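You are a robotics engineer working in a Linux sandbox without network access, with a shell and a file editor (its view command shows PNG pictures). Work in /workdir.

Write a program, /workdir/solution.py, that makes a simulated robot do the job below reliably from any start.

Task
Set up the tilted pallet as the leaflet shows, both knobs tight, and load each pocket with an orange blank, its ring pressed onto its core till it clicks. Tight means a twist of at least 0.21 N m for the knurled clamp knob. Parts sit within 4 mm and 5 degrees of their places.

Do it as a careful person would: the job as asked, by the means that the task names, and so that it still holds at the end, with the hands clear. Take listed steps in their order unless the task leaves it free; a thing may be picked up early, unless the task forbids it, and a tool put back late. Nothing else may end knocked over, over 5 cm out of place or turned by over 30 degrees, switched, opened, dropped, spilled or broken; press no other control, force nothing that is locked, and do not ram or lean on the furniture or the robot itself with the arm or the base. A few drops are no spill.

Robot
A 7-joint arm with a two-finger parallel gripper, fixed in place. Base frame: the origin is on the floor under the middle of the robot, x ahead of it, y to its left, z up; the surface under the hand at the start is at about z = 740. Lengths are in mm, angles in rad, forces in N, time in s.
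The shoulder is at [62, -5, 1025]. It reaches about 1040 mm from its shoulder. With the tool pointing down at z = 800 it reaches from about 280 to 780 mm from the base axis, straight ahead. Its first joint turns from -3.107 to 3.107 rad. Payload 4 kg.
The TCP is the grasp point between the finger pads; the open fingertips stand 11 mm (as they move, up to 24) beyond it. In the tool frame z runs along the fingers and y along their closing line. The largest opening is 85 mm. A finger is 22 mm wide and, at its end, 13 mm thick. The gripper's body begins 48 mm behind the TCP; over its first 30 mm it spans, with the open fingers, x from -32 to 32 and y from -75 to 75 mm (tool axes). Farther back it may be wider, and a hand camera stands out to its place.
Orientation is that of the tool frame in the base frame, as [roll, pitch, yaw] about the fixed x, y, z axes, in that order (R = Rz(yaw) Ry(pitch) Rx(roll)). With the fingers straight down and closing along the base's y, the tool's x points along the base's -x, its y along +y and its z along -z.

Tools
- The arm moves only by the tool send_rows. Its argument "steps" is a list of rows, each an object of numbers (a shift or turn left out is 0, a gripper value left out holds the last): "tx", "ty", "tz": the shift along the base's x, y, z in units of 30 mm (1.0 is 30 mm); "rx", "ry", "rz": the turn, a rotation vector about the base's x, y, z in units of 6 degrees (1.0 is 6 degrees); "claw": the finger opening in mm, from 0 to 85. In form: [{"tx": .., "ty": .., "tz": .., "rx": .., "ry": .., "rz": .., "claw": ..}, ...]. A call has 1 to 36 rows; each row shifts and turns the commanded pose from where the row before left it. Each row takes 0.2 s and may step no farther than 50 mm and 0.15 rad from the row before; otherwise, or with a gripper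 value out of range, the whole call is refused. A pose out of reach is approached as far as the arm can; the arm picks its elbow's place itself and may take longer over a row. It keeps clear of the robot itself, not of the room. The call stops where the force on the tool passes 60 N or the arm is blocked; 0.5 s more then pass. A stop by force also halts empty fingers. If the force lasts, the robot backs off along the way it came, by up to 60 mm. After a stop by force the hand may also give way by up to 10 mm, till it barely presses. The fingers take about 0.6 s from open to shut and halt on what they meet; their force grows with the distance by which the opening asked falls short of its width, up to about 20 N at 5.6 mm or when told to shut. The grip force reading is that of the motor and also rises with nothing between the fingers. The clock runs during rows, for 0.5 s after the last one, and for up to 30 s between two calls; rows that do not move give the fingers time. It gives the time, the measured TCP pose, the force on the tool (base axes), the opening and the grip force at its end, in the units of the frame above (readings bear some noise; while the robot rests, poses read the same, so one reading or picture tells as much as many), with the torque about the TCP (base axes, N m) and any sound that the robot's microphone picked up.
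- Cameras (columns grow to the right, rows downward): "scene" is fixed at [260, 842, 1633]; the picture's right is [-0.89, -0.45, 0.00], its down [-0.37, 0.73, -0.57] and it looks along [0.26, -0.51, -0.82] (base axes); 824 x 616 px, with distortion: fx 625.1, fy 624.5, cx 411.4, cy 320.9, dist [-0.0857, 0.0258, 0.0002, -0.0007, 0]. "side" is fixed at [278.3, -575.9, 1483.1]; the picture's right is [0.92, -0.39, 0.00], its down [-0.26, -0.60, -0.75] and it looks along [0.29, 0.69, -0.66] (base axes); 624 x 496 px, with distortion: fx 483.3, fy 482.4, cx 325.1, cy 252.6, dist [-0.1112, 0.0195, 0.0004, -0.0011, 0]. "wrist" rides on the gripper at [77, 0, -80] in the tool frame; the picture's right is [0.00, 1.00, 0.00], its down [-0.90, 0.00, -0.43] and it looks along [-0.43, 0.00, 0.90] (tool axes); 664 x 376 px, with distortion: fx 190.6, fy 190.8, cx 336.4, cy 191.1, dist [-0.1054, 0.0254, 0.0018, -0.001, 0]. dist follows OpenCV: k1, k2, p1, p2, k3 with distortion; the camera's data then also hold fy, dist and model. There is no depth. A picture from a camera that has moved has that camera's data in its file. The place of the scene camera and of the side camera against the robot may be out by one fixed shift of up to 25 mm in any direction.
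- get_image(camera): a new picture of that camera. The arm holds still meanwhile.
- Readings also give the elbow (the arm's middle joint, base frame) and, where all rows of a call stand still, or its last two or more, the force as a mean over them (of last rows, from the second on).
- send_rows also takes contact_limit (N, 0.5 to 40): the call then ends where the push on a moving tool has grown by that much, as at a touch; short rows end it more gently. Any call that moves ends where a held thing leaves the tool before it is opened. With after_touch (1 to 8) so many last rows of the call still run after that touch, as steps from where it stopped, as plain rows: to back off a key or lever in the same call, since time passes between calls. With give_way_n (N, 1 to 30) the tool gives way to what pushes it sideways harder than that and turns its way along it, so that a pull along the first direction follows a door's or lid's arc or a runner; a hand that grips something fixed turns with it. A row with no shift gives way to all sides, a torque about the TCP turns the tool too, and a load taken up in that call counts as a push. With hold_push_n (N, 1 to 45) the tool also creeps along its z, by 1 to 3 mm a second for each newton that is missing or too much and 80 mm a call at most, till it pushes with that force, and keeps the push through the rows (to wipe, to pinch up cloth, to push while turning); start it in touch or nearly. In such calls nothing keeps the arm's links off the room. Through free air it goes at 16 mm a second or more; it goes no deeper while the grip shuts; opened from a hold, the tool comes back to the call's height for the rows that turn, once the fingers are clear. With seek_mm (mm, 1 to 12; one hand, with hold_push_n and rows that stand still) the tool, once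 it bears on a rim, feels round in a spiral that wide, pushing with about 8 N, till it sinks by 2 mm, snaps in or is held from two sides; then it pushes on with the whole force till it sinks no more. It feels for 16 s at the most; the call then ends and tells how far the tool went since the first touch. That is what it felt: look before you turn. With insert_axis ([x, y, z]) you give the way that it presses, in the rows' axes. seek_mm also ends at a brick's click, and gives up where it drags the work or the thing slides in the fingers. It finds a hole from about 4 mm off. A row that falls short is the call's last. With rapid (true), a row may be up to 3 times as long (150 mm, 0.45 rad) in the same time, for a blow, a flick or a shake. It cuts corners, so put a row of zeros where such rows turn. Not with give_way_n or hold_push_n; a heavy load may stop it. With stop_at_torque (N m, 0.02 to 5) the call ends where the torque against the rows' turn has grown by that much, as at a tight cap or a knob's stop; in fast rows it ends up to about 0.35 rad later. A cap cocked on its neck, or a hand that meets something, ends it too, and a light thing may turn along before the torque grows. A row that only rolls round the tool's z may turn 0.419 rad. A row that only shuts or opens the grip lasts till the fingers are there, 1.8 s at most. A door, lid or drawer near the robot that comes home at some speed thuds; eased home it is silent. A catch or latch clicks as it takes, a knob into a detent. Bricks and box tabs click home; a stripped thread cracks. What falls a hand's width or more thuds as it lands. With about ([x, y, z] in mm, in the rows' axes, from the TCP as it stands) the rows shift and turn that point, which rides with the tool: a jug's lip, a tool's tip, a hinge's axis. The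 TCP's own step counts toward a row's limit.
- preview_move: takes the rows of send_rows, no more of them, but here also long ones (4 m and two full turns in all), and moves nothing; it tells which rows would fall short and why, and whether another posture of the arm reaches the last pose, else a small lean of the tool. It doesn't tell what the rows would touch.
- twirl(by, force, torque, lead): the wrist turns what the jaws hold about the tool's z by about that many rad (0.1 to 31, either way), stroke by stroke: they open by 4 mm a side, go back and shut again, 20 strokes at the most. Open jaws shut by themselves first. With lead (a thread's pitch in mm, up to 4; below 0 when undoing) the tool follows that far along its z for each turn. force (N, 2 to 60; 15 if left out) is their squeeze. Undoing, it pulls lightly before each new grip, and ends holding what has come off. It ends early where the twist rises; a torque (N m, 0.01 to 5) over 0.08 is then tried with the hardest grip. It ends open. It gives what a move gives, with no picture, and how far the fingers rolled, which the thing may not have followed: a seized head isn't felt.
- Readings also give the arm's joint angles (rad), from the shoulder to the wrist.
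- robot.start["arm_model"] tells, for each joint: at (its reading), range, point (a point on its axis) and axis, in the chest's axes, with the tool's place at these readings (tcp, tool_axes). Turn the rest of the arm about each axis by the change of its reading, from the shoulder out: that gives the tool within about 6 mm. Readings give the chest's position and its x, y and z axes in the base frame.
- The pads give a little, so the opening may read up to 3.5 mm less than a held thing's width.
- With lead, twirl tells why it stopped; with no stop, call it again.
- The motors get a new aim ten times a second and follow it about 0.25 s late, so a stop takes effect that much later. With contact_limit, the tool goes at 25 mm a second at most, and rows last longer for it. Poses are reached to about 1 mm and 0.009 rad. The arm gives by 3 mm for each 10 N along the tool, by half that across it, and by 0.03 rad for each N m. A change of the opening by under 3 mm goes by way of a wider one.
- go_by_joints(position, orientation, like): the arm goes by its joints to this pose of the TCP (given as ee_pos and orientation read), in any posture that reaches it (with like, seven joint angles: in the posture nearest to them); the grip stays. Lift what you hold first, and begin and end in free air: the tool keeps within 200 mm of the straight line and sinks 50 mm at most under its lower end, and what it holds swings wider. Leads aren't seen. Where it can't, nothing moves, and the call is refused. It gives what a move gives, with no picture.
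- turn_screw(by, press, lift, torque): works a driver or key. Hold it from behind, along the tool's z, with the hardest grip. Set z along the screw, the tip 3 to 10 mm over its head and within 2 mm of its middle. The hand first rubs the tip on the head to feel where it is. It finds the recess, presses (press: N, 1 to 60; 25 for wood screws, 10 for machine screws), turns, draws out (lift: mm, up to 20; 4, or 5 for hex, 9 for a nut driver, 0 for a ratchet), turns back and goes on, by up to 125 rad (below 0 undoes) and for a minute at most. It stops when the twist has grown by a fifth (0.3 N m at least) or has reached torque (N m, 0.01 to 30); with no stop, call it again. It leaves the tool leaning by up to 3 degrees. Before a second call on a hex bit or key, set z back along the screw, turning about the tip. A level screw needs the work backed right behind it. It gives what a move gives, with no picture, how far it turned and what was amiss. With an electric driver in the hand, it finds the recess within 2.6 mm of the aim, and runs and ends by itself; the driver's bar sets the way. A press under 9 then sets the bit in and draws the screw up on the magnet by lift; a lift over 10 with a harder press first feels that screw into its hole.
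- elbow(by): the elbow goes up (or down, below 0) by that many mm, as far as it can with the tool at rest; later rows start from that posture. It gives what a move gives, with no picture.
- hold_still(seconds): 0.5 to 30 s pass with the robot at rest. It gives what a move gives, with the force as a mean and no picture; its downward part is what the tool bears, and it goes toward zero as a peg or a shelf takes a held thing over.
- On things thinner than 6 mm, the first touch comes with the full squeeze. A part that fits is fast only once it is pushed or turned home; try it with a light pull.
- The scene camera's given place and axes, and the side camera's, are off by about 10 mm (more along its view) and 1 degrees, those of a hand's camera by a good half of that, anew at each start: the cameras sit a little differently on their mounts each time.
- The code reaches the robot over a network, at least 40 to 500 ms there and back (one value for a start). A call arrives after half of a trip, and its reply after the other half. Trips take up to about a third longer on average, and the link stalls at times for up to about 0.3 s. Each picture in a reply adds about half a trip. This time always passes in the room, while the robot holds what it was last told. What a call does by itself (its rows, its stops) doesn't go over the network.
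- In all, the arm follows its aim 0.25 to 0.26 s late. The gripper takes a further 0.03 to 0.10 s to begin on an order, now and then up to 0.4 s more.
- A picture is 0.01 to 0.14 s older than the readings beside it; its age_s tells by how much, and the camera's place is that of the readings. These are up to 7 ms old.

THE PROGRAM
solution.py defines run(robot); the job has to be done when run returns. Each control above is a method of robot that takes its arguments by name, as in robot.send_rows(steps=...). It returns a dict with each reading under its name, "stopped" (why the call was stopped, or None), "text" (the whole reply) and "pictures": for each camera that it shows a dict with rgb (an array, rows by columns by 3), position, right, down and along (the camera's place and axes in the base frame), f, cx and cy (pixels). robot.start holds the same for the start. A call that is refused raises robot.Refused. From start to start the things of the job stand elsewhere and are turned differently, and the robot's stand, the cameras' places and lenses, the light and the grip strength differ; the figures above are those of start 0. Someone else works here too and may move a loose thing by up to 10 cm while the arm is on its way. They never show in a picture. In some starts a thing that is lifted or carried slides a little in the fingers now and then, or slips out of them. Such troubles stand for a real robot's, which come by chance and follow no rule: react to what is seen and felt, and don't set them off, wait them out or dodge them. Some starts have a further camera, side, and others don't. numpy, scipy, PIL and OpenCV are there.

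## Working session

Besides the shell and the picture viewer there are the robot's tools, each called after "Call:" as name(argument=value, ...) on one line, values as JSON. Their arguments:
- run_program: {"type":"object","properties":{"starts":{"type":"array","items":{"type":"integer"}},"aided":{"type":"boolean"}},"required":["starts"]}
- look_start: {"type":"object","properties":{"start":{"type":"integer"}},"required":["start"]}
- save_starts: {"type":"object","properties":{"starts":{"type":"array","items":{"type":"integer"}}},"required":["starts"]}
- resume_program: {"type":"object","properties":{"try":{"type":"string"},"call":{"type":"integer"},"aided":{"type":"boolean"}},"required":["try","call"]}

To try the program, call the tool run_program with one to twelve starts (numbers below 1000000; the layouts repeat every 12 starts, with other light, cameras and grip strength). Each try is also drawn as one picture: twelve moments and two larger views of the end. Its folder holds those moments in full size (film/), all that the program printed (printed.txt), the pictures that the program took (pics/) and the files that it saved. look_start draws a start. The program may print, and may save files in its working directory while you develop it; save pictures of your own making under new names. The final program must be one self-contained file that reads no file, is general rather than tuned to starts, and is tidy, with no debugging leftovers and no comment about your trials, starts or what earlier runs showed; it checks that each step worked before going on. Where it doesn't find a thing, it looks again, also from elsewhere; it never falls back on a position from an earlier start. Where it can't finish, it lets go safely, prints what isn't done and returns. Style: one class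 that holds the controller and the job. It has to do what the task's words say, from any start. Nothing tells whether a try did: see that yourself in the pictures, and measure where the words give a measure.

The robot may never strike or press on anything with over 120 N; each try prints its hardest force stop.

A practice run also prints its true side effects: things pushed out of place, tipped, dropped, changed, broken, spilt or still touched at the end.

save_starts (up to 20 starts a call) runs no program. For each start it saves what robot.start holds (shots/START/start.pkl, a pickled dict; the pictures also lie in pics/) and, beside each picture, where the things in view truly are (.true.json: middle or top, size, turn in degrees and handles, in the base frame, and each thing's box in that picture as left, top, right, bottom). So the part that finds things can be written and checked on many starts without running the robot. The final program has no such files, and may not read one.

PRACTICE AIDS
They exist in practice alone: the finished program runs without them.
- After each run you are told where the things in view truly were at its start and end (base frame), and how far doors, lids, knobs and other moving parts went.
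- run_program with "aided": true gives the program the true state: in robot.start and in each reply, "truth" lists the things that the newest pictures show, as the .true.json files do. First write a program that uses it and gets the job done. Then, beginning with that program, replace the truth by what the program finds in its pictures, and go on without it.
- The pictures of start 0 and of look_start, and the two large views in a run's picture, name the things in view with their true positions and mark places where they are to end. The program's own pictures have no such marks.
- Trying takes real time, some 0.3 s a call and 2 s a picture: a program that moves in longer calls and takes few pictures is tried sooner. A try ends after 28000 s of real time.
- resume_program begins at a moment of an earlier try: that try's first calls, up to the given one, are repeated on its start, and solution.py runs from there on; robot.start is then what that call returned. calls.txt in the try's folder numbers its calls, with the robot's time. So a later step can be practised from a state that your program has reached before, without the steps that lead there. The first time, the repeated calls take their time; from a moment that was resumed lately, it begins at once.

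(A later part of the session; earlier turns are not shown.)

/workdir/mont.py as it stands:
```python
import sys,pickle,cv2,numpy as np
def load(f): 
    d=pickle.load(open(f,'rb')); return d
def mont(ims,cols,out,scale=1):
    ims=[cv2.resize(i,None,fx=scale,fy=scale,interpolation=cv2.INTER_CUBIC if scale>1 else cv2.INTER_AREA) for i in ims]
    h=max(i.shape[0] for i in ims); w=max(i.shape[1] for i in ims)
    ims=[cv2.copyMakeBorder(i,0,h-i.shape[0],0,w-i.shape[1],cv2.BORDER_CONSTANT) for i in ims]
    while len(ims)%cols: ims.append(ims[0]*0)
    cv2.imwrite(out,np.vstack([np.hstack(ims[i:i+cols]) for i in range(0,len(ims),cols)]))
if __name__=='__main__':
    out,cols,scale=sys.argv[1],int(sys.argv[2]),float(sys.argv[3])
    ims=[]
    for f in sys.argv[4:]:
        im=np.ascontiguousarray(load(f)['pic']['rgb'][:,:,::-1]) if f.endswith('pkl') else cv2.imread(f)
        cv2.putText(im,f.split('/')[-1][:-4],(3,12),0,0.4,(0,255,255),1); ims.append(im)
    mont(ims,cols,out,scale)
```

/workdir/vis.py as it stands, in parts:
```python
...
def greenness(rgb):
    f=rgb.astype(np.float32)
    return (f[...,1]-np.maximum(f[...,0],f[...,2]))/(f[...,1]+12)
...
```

Call:
run_program(starts=[12,13,14,15,16,17], aided=true)

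```text
start 12: the program ran to its end; ended at 22 s after 9 calls; force stops 0; side effects: none; picture: runs/008_start12/film.png
truly, at the start (base frame, mm): pocket plate middle [625.0, 566.0, 754.0], turned -75.0 degrees; brass spacer middle [503.0, 152.0, 748.0], turned 5.0 degrees; brass spacer middle [674.0, -17.0, 748.0], turned 161.0 degrees; orange cored blank middle [500.0, 218.0, 766.0], turned 179.0 degrees; orange cored blank middle [769.0, -60.0, 766.0], turned 77.0 degrees; orange cored blank middle [473.0, -151.0, 766.0], turned 56.0 degrees; orange cored blank middle [510.0, 37.0, 766.0], turned -170.0 degrees; orange cored blank middle [798.0, 150.0, 766.0], turned -177.0 degrees; knurled clamp knob middle [490.0, 344.0, 750.0], turned 133.0 degrees; knurled clamp knob middle [463.0, 290.0, 750.0], turned 7.0 degrees; orange blank ring middle [745.0, -148.0, 756.0], turned -125.0 degrees; orange blank ring middle [587.0, -47.0, 756.0], turned -71.0 degrees; orange blank ring middle [724.0, -283.0, 756.0], turned 33.0 degrees; orange blank ring middle [617.0, -213.0, 756.0], turned 158.0 degrees; orange blank ring middle [470.0, -241.0, 756.0], turned 7.0 degrees
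truly, at the end (base frame, mm): pocket plate middle [625.0, 566.0, 754.0], turned -75.0 degrees; brass spacer middle [503.0, 152.0, 748.0], turned 5.0 degrees; brass spacer middle [674.0, -17.0, 748.0], turned 161.0 degrees; orange cored blank middle [500.0, 218.0, 766.0], turned 179.0 degrees; orange cored blank middle [769.0, -60.0, 766.0], turned 77.0 degrees; orange cored blank middle [473.0, -151.0, 766.0], turned 56.0 degrees; orange cored blank middle [510.0, 37.0, 766.0], turned -170.0 degrees; orange cored blank middle [798.0, 150.0, 766.0], turned -177.0 degrees; knurled clamp knob middle [490.0, 344.0, 750.0], turned 133.0 degrees; knurled clamp knob middle [463.0, 290.0, 750.0], turned 7.0 degrees; orange blank ring middle [745.0, -148.0, 756.0], turned -125.0 degrees; orange blank ring middle [587.0, -47.0, 756.0], turned -71.0 degrees; orange blank ring middle [724.0, -283.0, 756.0], turned 33.0 degrees; orange blank ring middle [617.0, -213.0, 756.0], turned 158.0 degrees; orange blank ring middle [470.0, -241.0, 756.0], turned 7.0 degrees
[0.871, 0.286, -0.349, 1.588, 0.159, 0.855, -0.127]

start 13: the program ran to its end; ended at 20 s after 9 calls; force stops 0; side effects: none; picture: runs/008_start13/film.png
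truly, at the start (base frame, mm): pocket plate middle [101.0, 613.0, 754.0], turned -123.0 degrees; brass spacer middle [124.0, 368.0, 748.0], turned -42.0 degrees; brass spacer middle [265.0, 335.0, 748.0], turned 15.0 degrees; orange cored blank middle [558.0, -50.0, 766.0], turned 100.0 degrees; orange cored blank middle [534.0, 226.0, 766.0], turned 9.0 degrees; orange cored blank middle [634.0, -7.0, 766.0], turned 43.0 degrees; orange cored blank middle [767.0, 3.0, 766.0], turned -110.0 degrees; orange cored blank middle [808.0, 188.0, 766.0], turned -55.0 degrees; knurled clamp knob middle [281.0, 236.0, 750.0], turned 103.0 degrees; knurled clamp knob middle [552.0, 393.0, 750.0], turned -116.0 degrees; orange blank ring middle [568.0, 84.0, 756.0], turned -62.0 degrees; orange blank ring middle [758.0, 322.0, 756.0], turned -155.0 degrees; orange blank ring middle [699.0, 218.0, 756.0], turned -179.0 degrees; orange blank ring middle [733.0, 122.0, 756.0], turned 165.0 degrees; orange blank ring middle [388.0, 125.0, 756.0], turned 41.0 degrees; leaflet middle [574.0, 641.0, 873.0], turned -35.0 degrees
truly, at the end (base frame, mm): pocket plate middle [101.0, 613.0, 754.0], turned -123.0 degrees; brass spacer middle [124.0, 368.0, 748.0], turned -42.0 degrees; brass spacer middle [265.0, 335.0, 748.0], turned 15.0 degrees; orange cored blank middle [558.0, -50.0, 766.0], turned 100.0 degrees; orange cored blank middle [534.0, 226.0, 766.0], turned 9.0 degrees; orange cored blank middle [634.0, -7.0, 766.0], turned 43.0 degrees; orange cored blank middle [767.0, 3.0, 766.0], turned -110.0 degrees; orange cored blank middle [808.0, 188.0, 766.0], turned -55.0 degrees; knurled clamp knob middle [281.0, 236.0, 750.0], turned 103.0 degrees; knurled clamp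 knob middle [552.0, 393.0, 750.0], turned -116.0 degrees; orange blank ring middle [568.0, 84.0, 756.0], turned -62.0 degrees; orange blank ring middle [758.0, 322.0, 756.0], turned -155.0 degrees; orange blank ring middle [699.0, 218.0, 756.0], turned -179.0 degrees; orange blank ring middle [733.0, 122.0, 756.0], turned 165.0 degrees; orange blank ring middle [388.0, 125.0, 756.0], turned 41.0 degrees; leaflet middle [574.0, 641.0, 873.0], turned -35.0 degrees
[0.871, 0.284, -0.349, 1.59, 0.162, 0.852, -0.133]

start 14: the program ran to its end; ended at 19 s after 9 calls; force stops 0; side effects: none; picture: runs/008_start14/film.png
truly, at the start (base frame, mm): pocket plate middle [543.0, 539.0, 754.0], turned -5.0 degrees; brass spacer middle [358.0, 150.0, 748.0], turned 150.0 degrees; brass spacer middle [473.0, -31.0, 748.0], turned 55.0 degrees; orange cored blank middle [338.0, -135.0, 766.0], turned 100.0 degrees; orange cored blank middle [424.0, 81.0, 766.0], turned -50.0 degrees; orange cored blank middle [483.0, -274.0, 766.0], turned 89.0 degrees; orange cored blank middle [799.0, -46.0, 766.0], turned -100.0 degrees; orange cored blank middle [681.0, -95.0, 766.0], turned -50.0 degrees; knurled clamp knob middle [425.0, 361.0, 750.0], turned 45.0 degrees; knurled clamp knob middle [341.0, 236.0, 750.0], turned -59.0 degrees; orange blank ring middle [386.0, -252.0, 756.0], turned -22.0 degrees; orange blank ring middle [556.0, -74.0, 756.0], turned -108.0 degrees; orange blank ring middle [644.0, -191.0, 756.0], turned -177.0 degrees; orange blank ring middle [502.0, -177.0, 756.0], turned -169.0 degrees; orange blank ring middle [702.0, -274.0, 756.0], turned 23.0 degrees
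truly, at the end (base frame, mm): pocket plate middle [543.0, 539.0, 754.0], turned -5.0 degrees; brass spacer middle [358.0, 150.0, 748.0], turned 150.0 degrees; brass spacer middle [473.0, -31.0, 748.0], turned 55.0 degrees; orange cored blank middle [338.0, -135.0, 766.0], turned 100.0 degrees; orange cored blank middle [424.0, 81.0, 766.0], turned -50.0 degrees; orange cored blank middle [483.0, -274.0, 766.0], turned 89.0 degrees; orange cored blank middle [799.0, -46.0, 766.0], turned -100.0 degrees; orange cored blank middle [681.0, -95.0, 766.0], turned -50.0 degrees; knurled clamp knob middle [425.0, 361.0, 750.0], turned 45.0 degrees; knurled clamp knob middle [341.0, 236.0, 750.0], turned -59.0 degrees; orange blank ring middle [386.0, -252.0, 756.0], turned -22.0 degrees; orange blank ring middle [556.0, -74.0, 756.0], turned -108.0 degrees; orange blank ring middle [644.0, -191.0, 756.0], turned -177.0 degrees; orange blank ring middle [502.0, -177.0, 756.0], turned -169.0 degrees; orange blank ring middle [702.0, -274.0, 756.0], turned 23.0 degrees
[0.857, 0.291, -0.37, 1.588, 0.171, 0.853, -0.141]

start 15: the program ran to its end; ended at 22 s after 9 calls; force stops 0; side effects: none; picture: runs/008_start15/film.png
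truly, at the start (base frame, mm): pocket plate middle [139.0, 651.0, 754.0], turned -97.0 degrees; brass spacer middle [229.0, 481.0, 748.0], turned 119.0 degrees; brass spacer middle [332.0, 558.0, 748.0], turned -69.0 degrees; orange cored blank middle [453.0, 111.0, 766.0], turned 77.0 degrees; orange cored blank middle [655.0, 275.0, 766.0], turned 133.0 degrees; orange cored blank middle [635.0, 50.0, 766.0], turned -154.0 degrees; orange cored blank middle [659.0, 154.0, 766.0], turned 8.0 degrees; orange cored blank middle [711.0, 359.0, 766.0], turned 167.0 degrees; knurled clamp knob middle [329.0, 308.0, 750.0], turned -140.0 degrees; knurled clamp knob middle [431.0, 252.0, 750.0], turned 26.0 degrees; orange blank ring middle [533.0, 30.0, 756.0], turned -157.0 degrees; orange blank ring middle [544.0, 170.0, 756.0], turned 87.0 degrees; orange blank ring middle [512.0, 528.0, 756.0], turned -76.0 degrees; orange blank ring middle [771.0, 62.0, 756.0], turned 2.0 degrees; orange blank ring middle [770.0, 235.0, 756.0], turned -161.0 degrees
truly, at the end (base frame, mm): pocket plate middle [139.0, 651.0, 754.0], turned -97.0 degrees; brass spacer middle [229.0, 481.0, 748.0], turned 119.0 degrees; brass spacer middle [332.0, 558.0, 748.0], turned -69.0 degrees; orange cored blank middle [453.0, 111.0, 766.0], turned 77.0 degrees; orange cored blank middle [655.0, 275.0, 766.0], turned 133.0 degrees; orange cored blank middle [635.0, 50.0, 766.0], turned -154.0 degrees; orange cored blank middle [659.0, 154.0, 766.0], turned 8.0 degrees; orange cored blank middle [711.0, 359.0, 766.0], turned 167.0 degrees; knurled clamp knob middle [329.0, 308.0, 750.0], turned -140.0 degrees; knurled clamp knob middle [431.0, 252.0, 750.0], turned 26.0 degrees; orange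 blank ring middle [533.0, 30.0, 756.0], turned -157.0 degrees; orange blank ring middle [544.0, 170.0, 756.0], turned 87.0 degrees; orange blank ring middle [512.0, 528.0, 756.0], turned -76.0 degrees; orange blank ring middle [771.0, 62.0, 756.0], turned 2.0 degrees; orange blank ring middle [770.0, 235.0, 756.0], turned -161.0 degrees
[0.855, 0.286, -0.377, 1.59, 0.176, 0.853, -0.147]

start 16: the program ran to its end; ended at 20 s after 9 calls; force stops 0; side effects: none; picture: runs/008_start16/film.png
truly, at the start (base frame, mm): pocket plate middle [148.0, 733.0, 754.0], turned -21.0 degrees; brass spacer middle [480.0, 558.0, 748.0], turned -89.0 degrees; brass spacer middle [528.0, 543.0, 748.0], turned 107.0 degrees; orange cored blank middle [209.0, 464.0, 766.0], turned 139.0 degrees; orange cored blank middle [599.0, 224.0, 766.0], turned 10.0 degrees; orange cored blank middle [699.0, 187.0, 766.0], turned 142.0 degrees; orange cored blank middle [831.0, 310.0, 766.0], turned 2.0 degrees; orange cored blank middle [602.0, 446.0, 766.0], turned -159.0 degrees; knurled clamp knob middle [292.0, 326.0, 750.0], turned 108.0 degrees; knurled clamp knob middle [251.0, 399.0, 750.0], turned 65.0 degrees; orange blank ring middle [523.0, 55.0, 756.0], turned 71.0 degrees; orange blank ring middle [692.0, 346.0, 756.0], turned 147.0 degrees; orange blank ring middle [620.0, 98.0, 756.0], turned 11.0 degrees; orange blank ring middle [442.0, 152.0, 756.0], turned 105.0 degrees; orange blank ring middle [506.0, 260.0, 756.0], turned -148.0 degrees
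truly, at the end (base frame, mm): pocket plate middle [148.0, 733.0, 754.0], turned -21.0 degrees; brass spacer middle [480.0, 558.0, 748.0], turned -89.0 degrees; brass spacer middle [528.0, 543.0, 748.0], turned 107.0 degrees; orange cored blank middle [209.0, 464.0, 766.0], turned 139.0 degrees; orange cored blank middle [599.0, 224.0, 766.0], turned 10.0 degrees; orange cored blank middle [699.0, 187.0, 766.0], turned 142.0 degrees; orange cored blank middle [831.0, 310.0, 766.0], turned 2.0 degrees; orange cored blank middle [602.0, 446.0, 766.0], turned -159.0 degrees; knurled clamp knob middle [292.0, 326.0, 750.0], turned 108.0 degrees; knurled clamp knob middle [251.0, 399.0, 750.0], turned 65.0 degrees; orange blank ring middle [523.0, 55.0, 756.0], turned 71.0 degrees; orange blank ring middle [692.0, 346.0, 756.0], turned 147.0 degrees; orange blank ring middle [620.0, 98.0, 756.0], turned 11.0 degrees; orange blank ring middle [442.0, 152.0, 756.0], turned 105.0 degrees; orange blank ring middle [506.0, 260.0, 756.0], turned -148.0 degrees
[0.866, 0.279, -0.346, 1.6, 0.152, 0.843, -0.119]

start 17: the program ran to its end; ended at 22 s after 9 calls; force stops 0; side effects: none; picture: runs/008_start17/film.png
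truly, at the start (base frame, mm): pocket plate middle [31.0, 681.0, 754.0], turned -147.0 degrees; brass spacer middle [116.0, 564.0, 748.0], turned -127.0 degrees; brass spacer middle [447.0, 593.0, 748.0], turned 49.0 degrees; orange cored blank middle [402.0, 143.0, 766.0], turned -112.0 degrees; orange cored blank middle [723.0, 93.0, 766.0], turned -87.0 degrees; orange cored blank middle [514.0, 110.0, 766.0], turned 65.0 degrees; orange cored blank middle [534.0, 260.0, 766.0], turned 93.0 degrees; orange cored blank middle [572.0, 435.0, 766.0], turned 177.0 degrees; knurled clamp knob middle [80.0, 422.0, 750.0], turned -160.0 degrees; knurled clamp knob middle [438.0, 523.0, 750.0], turned 28.0 degrees; orange blank ring middle [592.0, 54.0, 756.0], turned 125.0 degrees; orange blank ring middle [307.0, 258.0, 756.0], turned -45.0 degrees; orange blank ring middle [756.0, 338.0, 756.0], turned -103.0 degrees; orange blank ring middle [616.0, 154.0, 756.0], turned 159.0 degrees; orange blank ring middle [648.0, 273.0, 756.0], turned 30.0 degrees
truly, at the end (base frame, mm): pocket plate middle [31.0, 681.0, 754.0], turned -147.0 degrees; brass spacer middle [116.0, 564.0, 748.0], turned -127.0 degrees; brass spacer middle [447.0, 593.0, 748.0], turned 49.0 degrees; orange cored blank middle [402.0, 143.0, 766.0], turned -112.0 degrees; orange cored blank middle [723.0, 93.0, 766.0], turned -87.0 degrees; orange cored blank middle [514.0, 110.0, 766.0], turned 65.0 degrees; orange cored blank middle [534.0, 260.0, 766.0], turned 93.0 degrees; orange cored blank middle [572.0, 435.0, 766.0], turned 177.0 degrees; knurled clamp knob middle [80.0, 422.0, 750.0], turned -160.0 degrees; knurled clamp knob middle [438.0, 523.0, 750.0], turned 28.0 degrees; orange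 blank ring middle [592.0, 54.0, 756.0], turned 125.0 degrees; orange blank ring middle [307.0, 258.0, 756.0], turned -45.0 degrees; orange blank ring middle [756.0, 338.0, 756.0], turned -103.0 degrees; orange blank ring middle [616.0, 154.0, 756.0], turned 159.0 degrees; orange blank ring middle [648.0, 273.0, 756.0], turned 30.0 degrees; leaflet middle [523.0, 742.0, 873.0], turned -42.0 degrees
[0.878, 0.286, -0.342, 1.574, 0.155, 0.869, -0.126]
```

```bash
cd /workdir; python3 mont.py v/m.png 3 1 runs/008_start1{2,3,4,6,7}/s{1,0,2}.pkl
```

```text
(no output)
```

View /workdir/v/m.png

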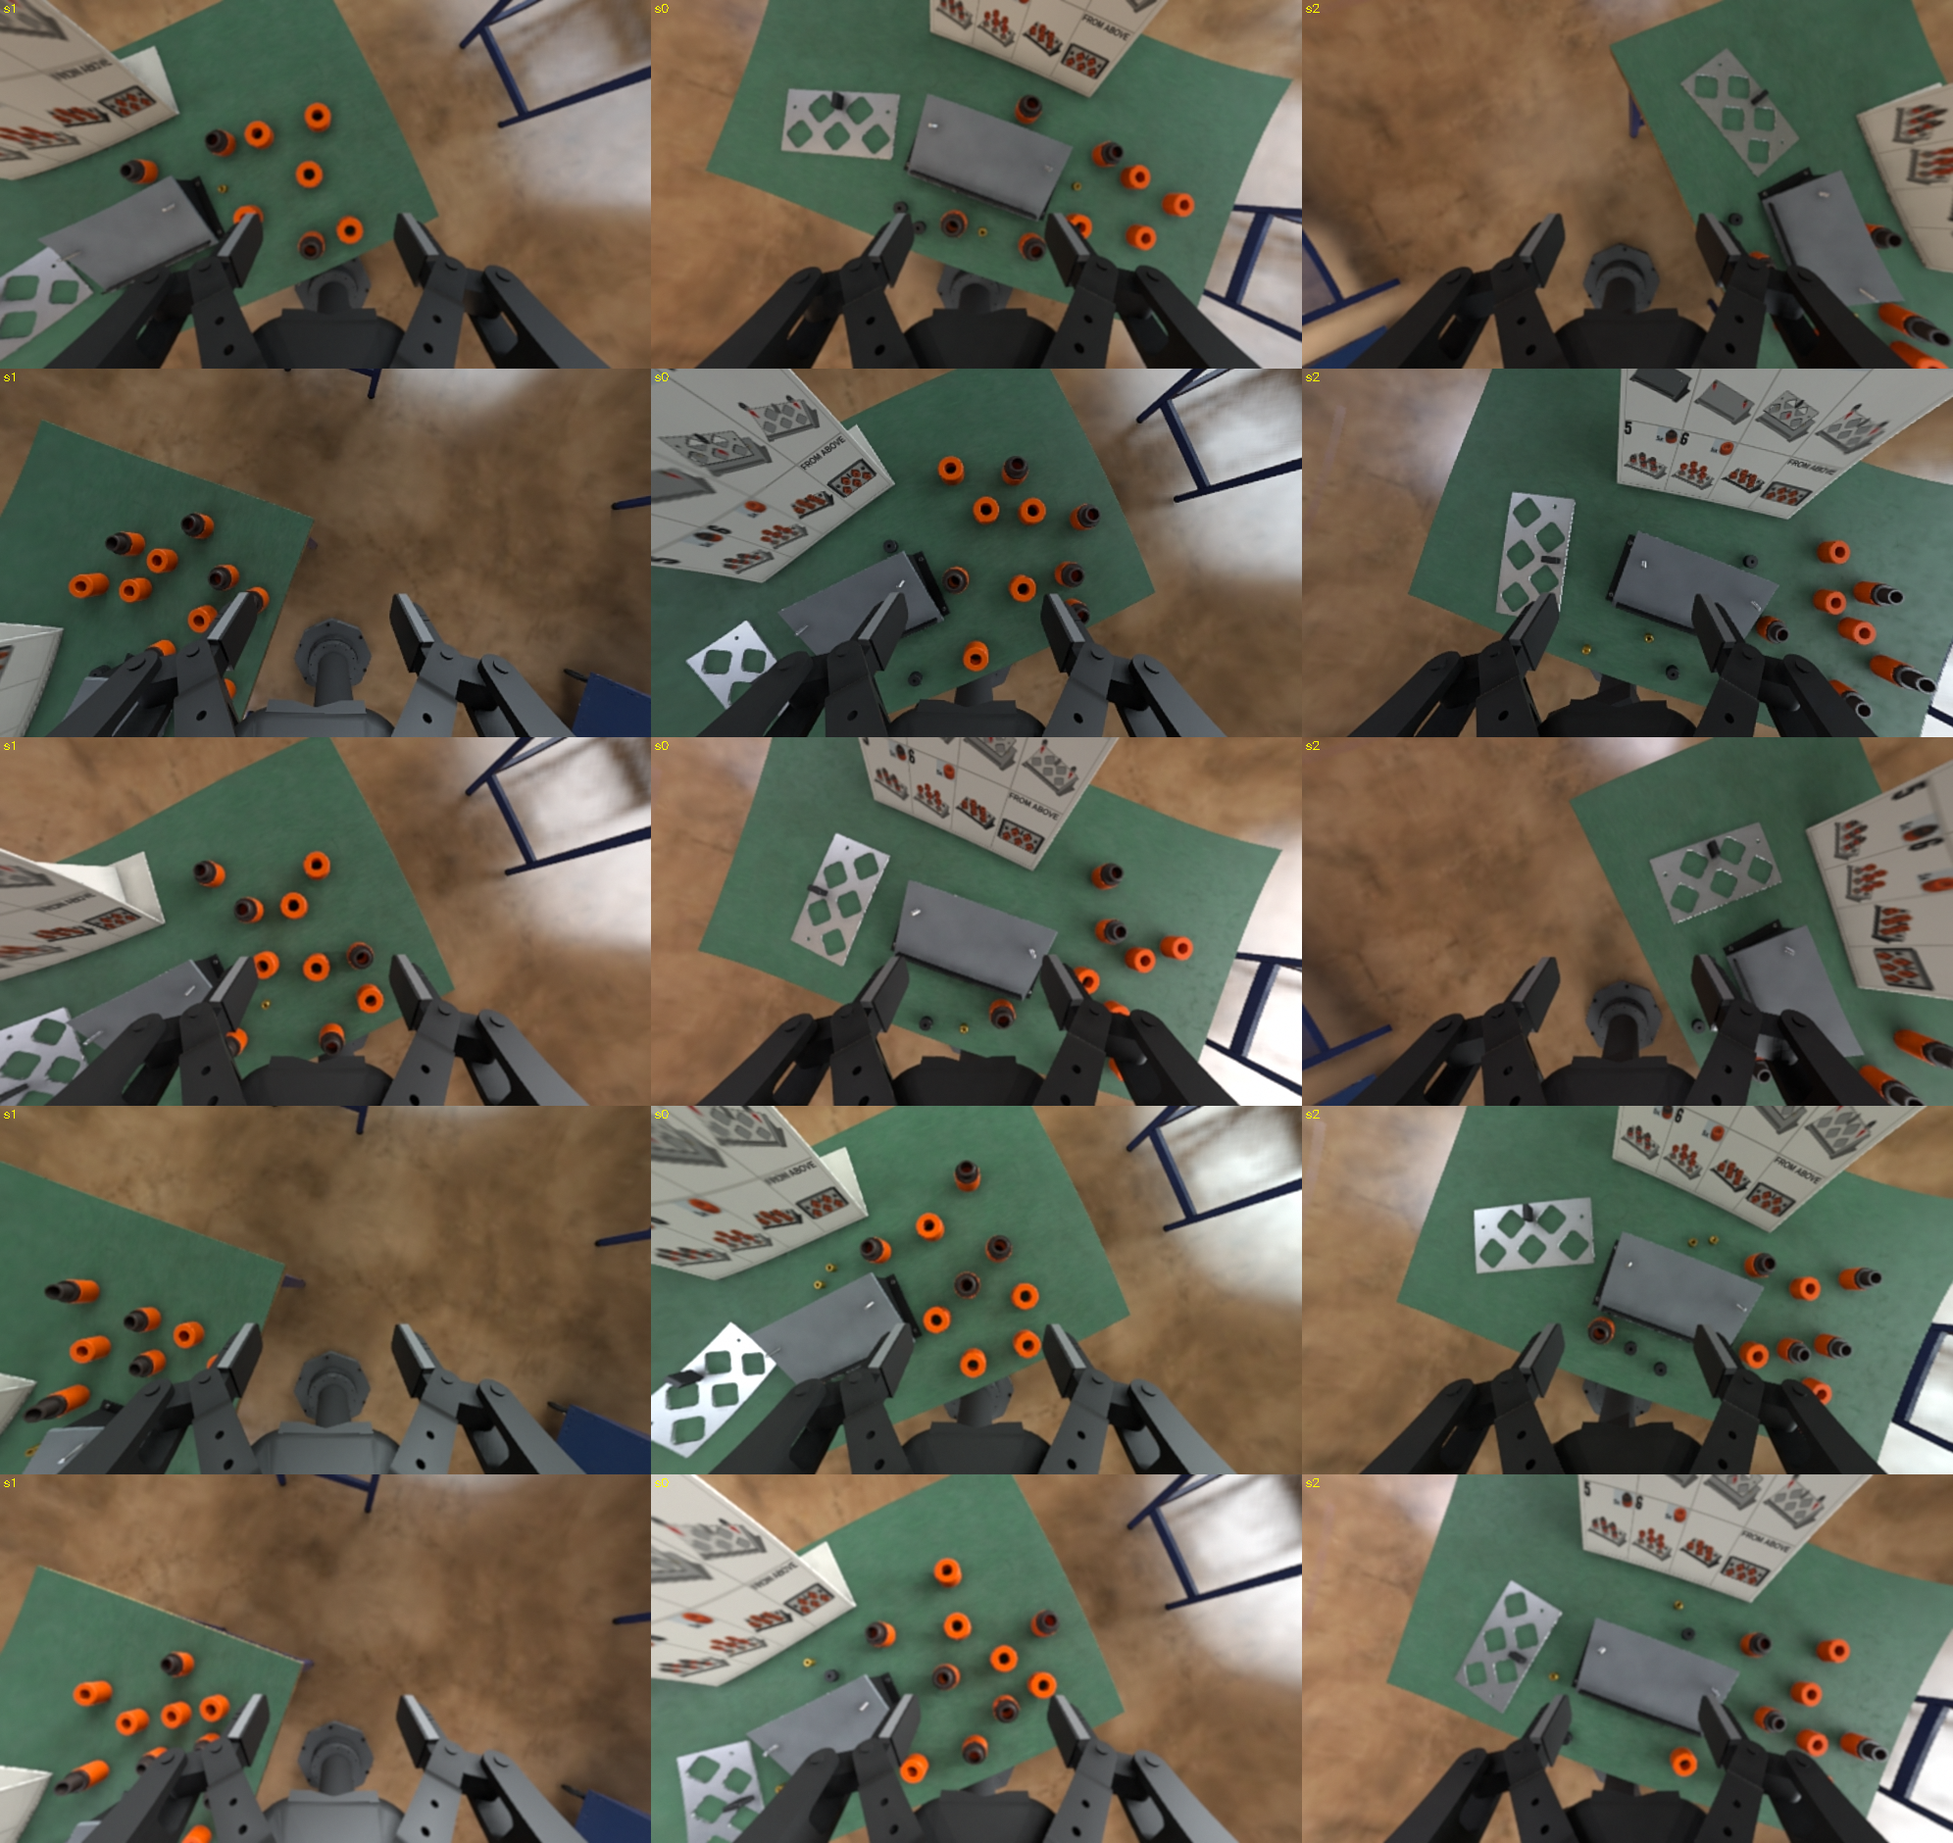

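Call:
save_starts(starts=[101,102,103,104,105,106,107,108,109,110,111,112,113,114,115,116,117,118,119,120])

```text
shots/101: start.pkl, pics/000_scene.true.json, pics/000_wrist.true.json, pics/000_side.true.json
shots/102: start.pkl, pics/000_scene.true.json, pics/000_wrist.true.json, pics/000_side.true.json
shots/103: start.pkl, pics/000_scene.true.json, pics/000_wrist.true.json, pics/000_side.true.json
shots/104: start.pkl, pics/000_scene.true.json, pics/000_wrist.true.json, pics/000_side.true.json
shots/105: start.pkl, pics/000_scene.true.json, pics/000_wrist.true.json, pics/000_side.true.json
shots/106: start.pkl, pics/000_scene.true.json, pics/000_wrist.true.json, pics/000_side.true.json
shots/107: start.pkl, pics/000_scene.true.json, pics/000_wrist.true.json, pics/000_side.true.json
shots/108: start.pkl, pics/000_scene.true.json, pics/000_wrist.true.json, pics/000_side.true.json
shots/109: start.pkl, pics/000_scene.true.json, pics/000_wrist.true.json, pics/000_side.true.json
shots/110: start.pkl, pics/000_scene.true.json, pics/000_wrist.true.json, pics/000_side.true.json
shots/111: start.pkl, pics/000_scene.true.json, pics/000_wrist.true.json, pics/000_side.true.json
shots/112: start.pkl, pics/000_scene.true.json, pics/000_wrist.true.json, pics/000_side.true.json
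shots/113: start.pkl, pics/000_scene.true.json, pics/000_wrist.true.json, pics/000_side.true.json
shots/114: start.pkl, pics/000_scene.true.json, pics/000_wrist.true.json, pics/000_side.true.json
shots/115: start.pkl, pics/000_scene.true.json, pics/000_wrist.true.json, pics/000_side.true.json
shots/116: start.pkl, pics/000_scene.true.json, pics/000_wrist.true.json, pics/000_side.true.json
shots/117: start.pkl, pics/000_scene.true.json, pics/000_wrist.true.json, pics/000_side.true.json
shots/118: start.pkl, pics/000_scene.true.json, pics/000_wrist.true.json, pics/000_side.true.json
shots/119: start.pkl, pics/000_scene.true.json, pics/000_wrist.true.json, pics/000_side.true.json
shots/120: start.pkl, pics/000_scene.true.json, pics/000_wrist.true.json, pics/000_side.true.json
```

```bash
cd /workdir; python3 - <<'EOF'
import pickle,cv2,numpy as np
from mont import mont
from vis import *
ims=[]
for s in list(range(101,121)):
    d=pickle.load(open(f'shots/{s}/start.pkl','rb'))
    rgb=d['pictures']['wrist']['rgb']; ims.append(rgb[:,:,::-1])
    f=rgb.reshape(-1,3).astype(float); g=greenness(rgb).ravel()
    t=np.median(f[g>0.12],0); o=f[(f[:,0]>2*f[:,2])&(f[:,0]>1.7*f[:,1])&(f[:,0]>120)]
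    print(s,rgb.shape,'table',t,'g %.2f'%((t[1]-max(t[0],t[2]))/(t[1]+12)),'orange',np.median(o,0),d['pictures']['wrist']['f'],list(d['pictures']), d['chest position'][2])
mont(ims,5,'v/m.png',0.55)
EOF
```

```text
101 (376, 664, 3) table [ 72. 102.  80.] g 0.19 orange [154.  61.  12.] 190.6 ['scene', 'wrist', 'side'] 1024.8
102 (376, 664, 3) table [ 66. 103.  88.] g 0.13 orange [179.   75.5  27. ] 190.6 ['scene', 'wrist', 'side'] 1024.7
103 (376, 664, 3) table [67. 97. 73.] g 0.22 orange [156.5  66.5  19. ] 190.6 ['scene', 'wrist', 'side'] 1024.9
104 (376, 664, 3) table [69. 94. 72.] g 0.21 orange [169.  64.   9.] 190.6 ['scene', 'wrist', 'side'] 1024.7
105 (376, 664, 3) table [66. 96. 78.] g 0.17 orange [148.   58.5  15. ] 190.6 ['scene', 'wrist', 'side'] 1024.8
106 (376, 664, 3) table [68. 97. 76.] g 0.19 orange [173.  69.  22.] 190.6 ['scene', 'wrist', 'side'] 1024.7
107 (376, 664, 3) table [ 77. 103.  75.] g 0.23 orange [162.5  64.   27.5] 190.6 ['scene', 'wrist', 'side'] 1024.7
108 (376, 664, 3) table [ 80. 113.  90.] g 0.18 orange [218.5  94.   20. ] 190.6 ['scene', 'wrist', 'side'] 1024.8
109 (376, 664, 3) table [63. 89. 68.] g 0.21 orange [182.  74.  20.] 190.6 ['scene', 'wrist', 'side'] 1024.7
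110 (376, 664, 3) table [ 73. 106.  84.] g 0.19 orange [217.  91.  12.] 190.6 ['scene', 'wrist', 'side'] 1024.8
111 (376, 664, 3) table [ 67. 100.  80.] g 0.18 orange [186.  81.  11.] 190.6 ['scene', 'wrist', 'side'] 1024.8
112 (376, 664, 3) table [ 73. 106.  87.] g 0.16 orange [167.  69.  14.] 190.6 ['scene', 'wrist', 'side'] 1024.9
113 (376, 664, 3) table [108. 149. 121.] g 0.17 orange [192.  75.  30.] 190.6 ['scene', 'wrist', 'side'] 1024.9
114 (376, 664, 3) table [ 92. 136. 111.] g 0.17 orange [232. 108.  32.] 190.6 ['scene', 'wrist', 'side'] 1024.8
115 (376, 664, 3) table [ 77. 113.  95.] g 0.14 orange [166.  67.  29.] 190.6 ['scene', 'wrist', 'side'] 1024.9
116 (376, 664, 3) table [69. 97. 76.] g 0.19 orange [151.  58.   9.] 190.6 ['scene', 'wrist', 'side'] 1024.7
117 (376, 664, 3) table [71. 97. 76.] g 0.19 orange [196.  79.  10.] 190.6 ['scene', 'wrist', 'side'] 1024.9
118 (376, 664, 3) table [ 86. 127. 100.] g 0.19 orange [156.   63.5  27.5] 190.6 ['scene', 'wrist', 'side'] 1024.8
119 (376, 664, 3) table [ 70. 101.  76.] g 0.22 orange [190.  81.  11.] 190.6 ['scene', 'wrist', 'side'] 1024.8
120 (376, 664, 3) table [ 72. 107.  89.] g 0.15 orange [184.   76.5  23. ] 190.6 ['scene', 'wrist', 'side'] 1024.9
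```

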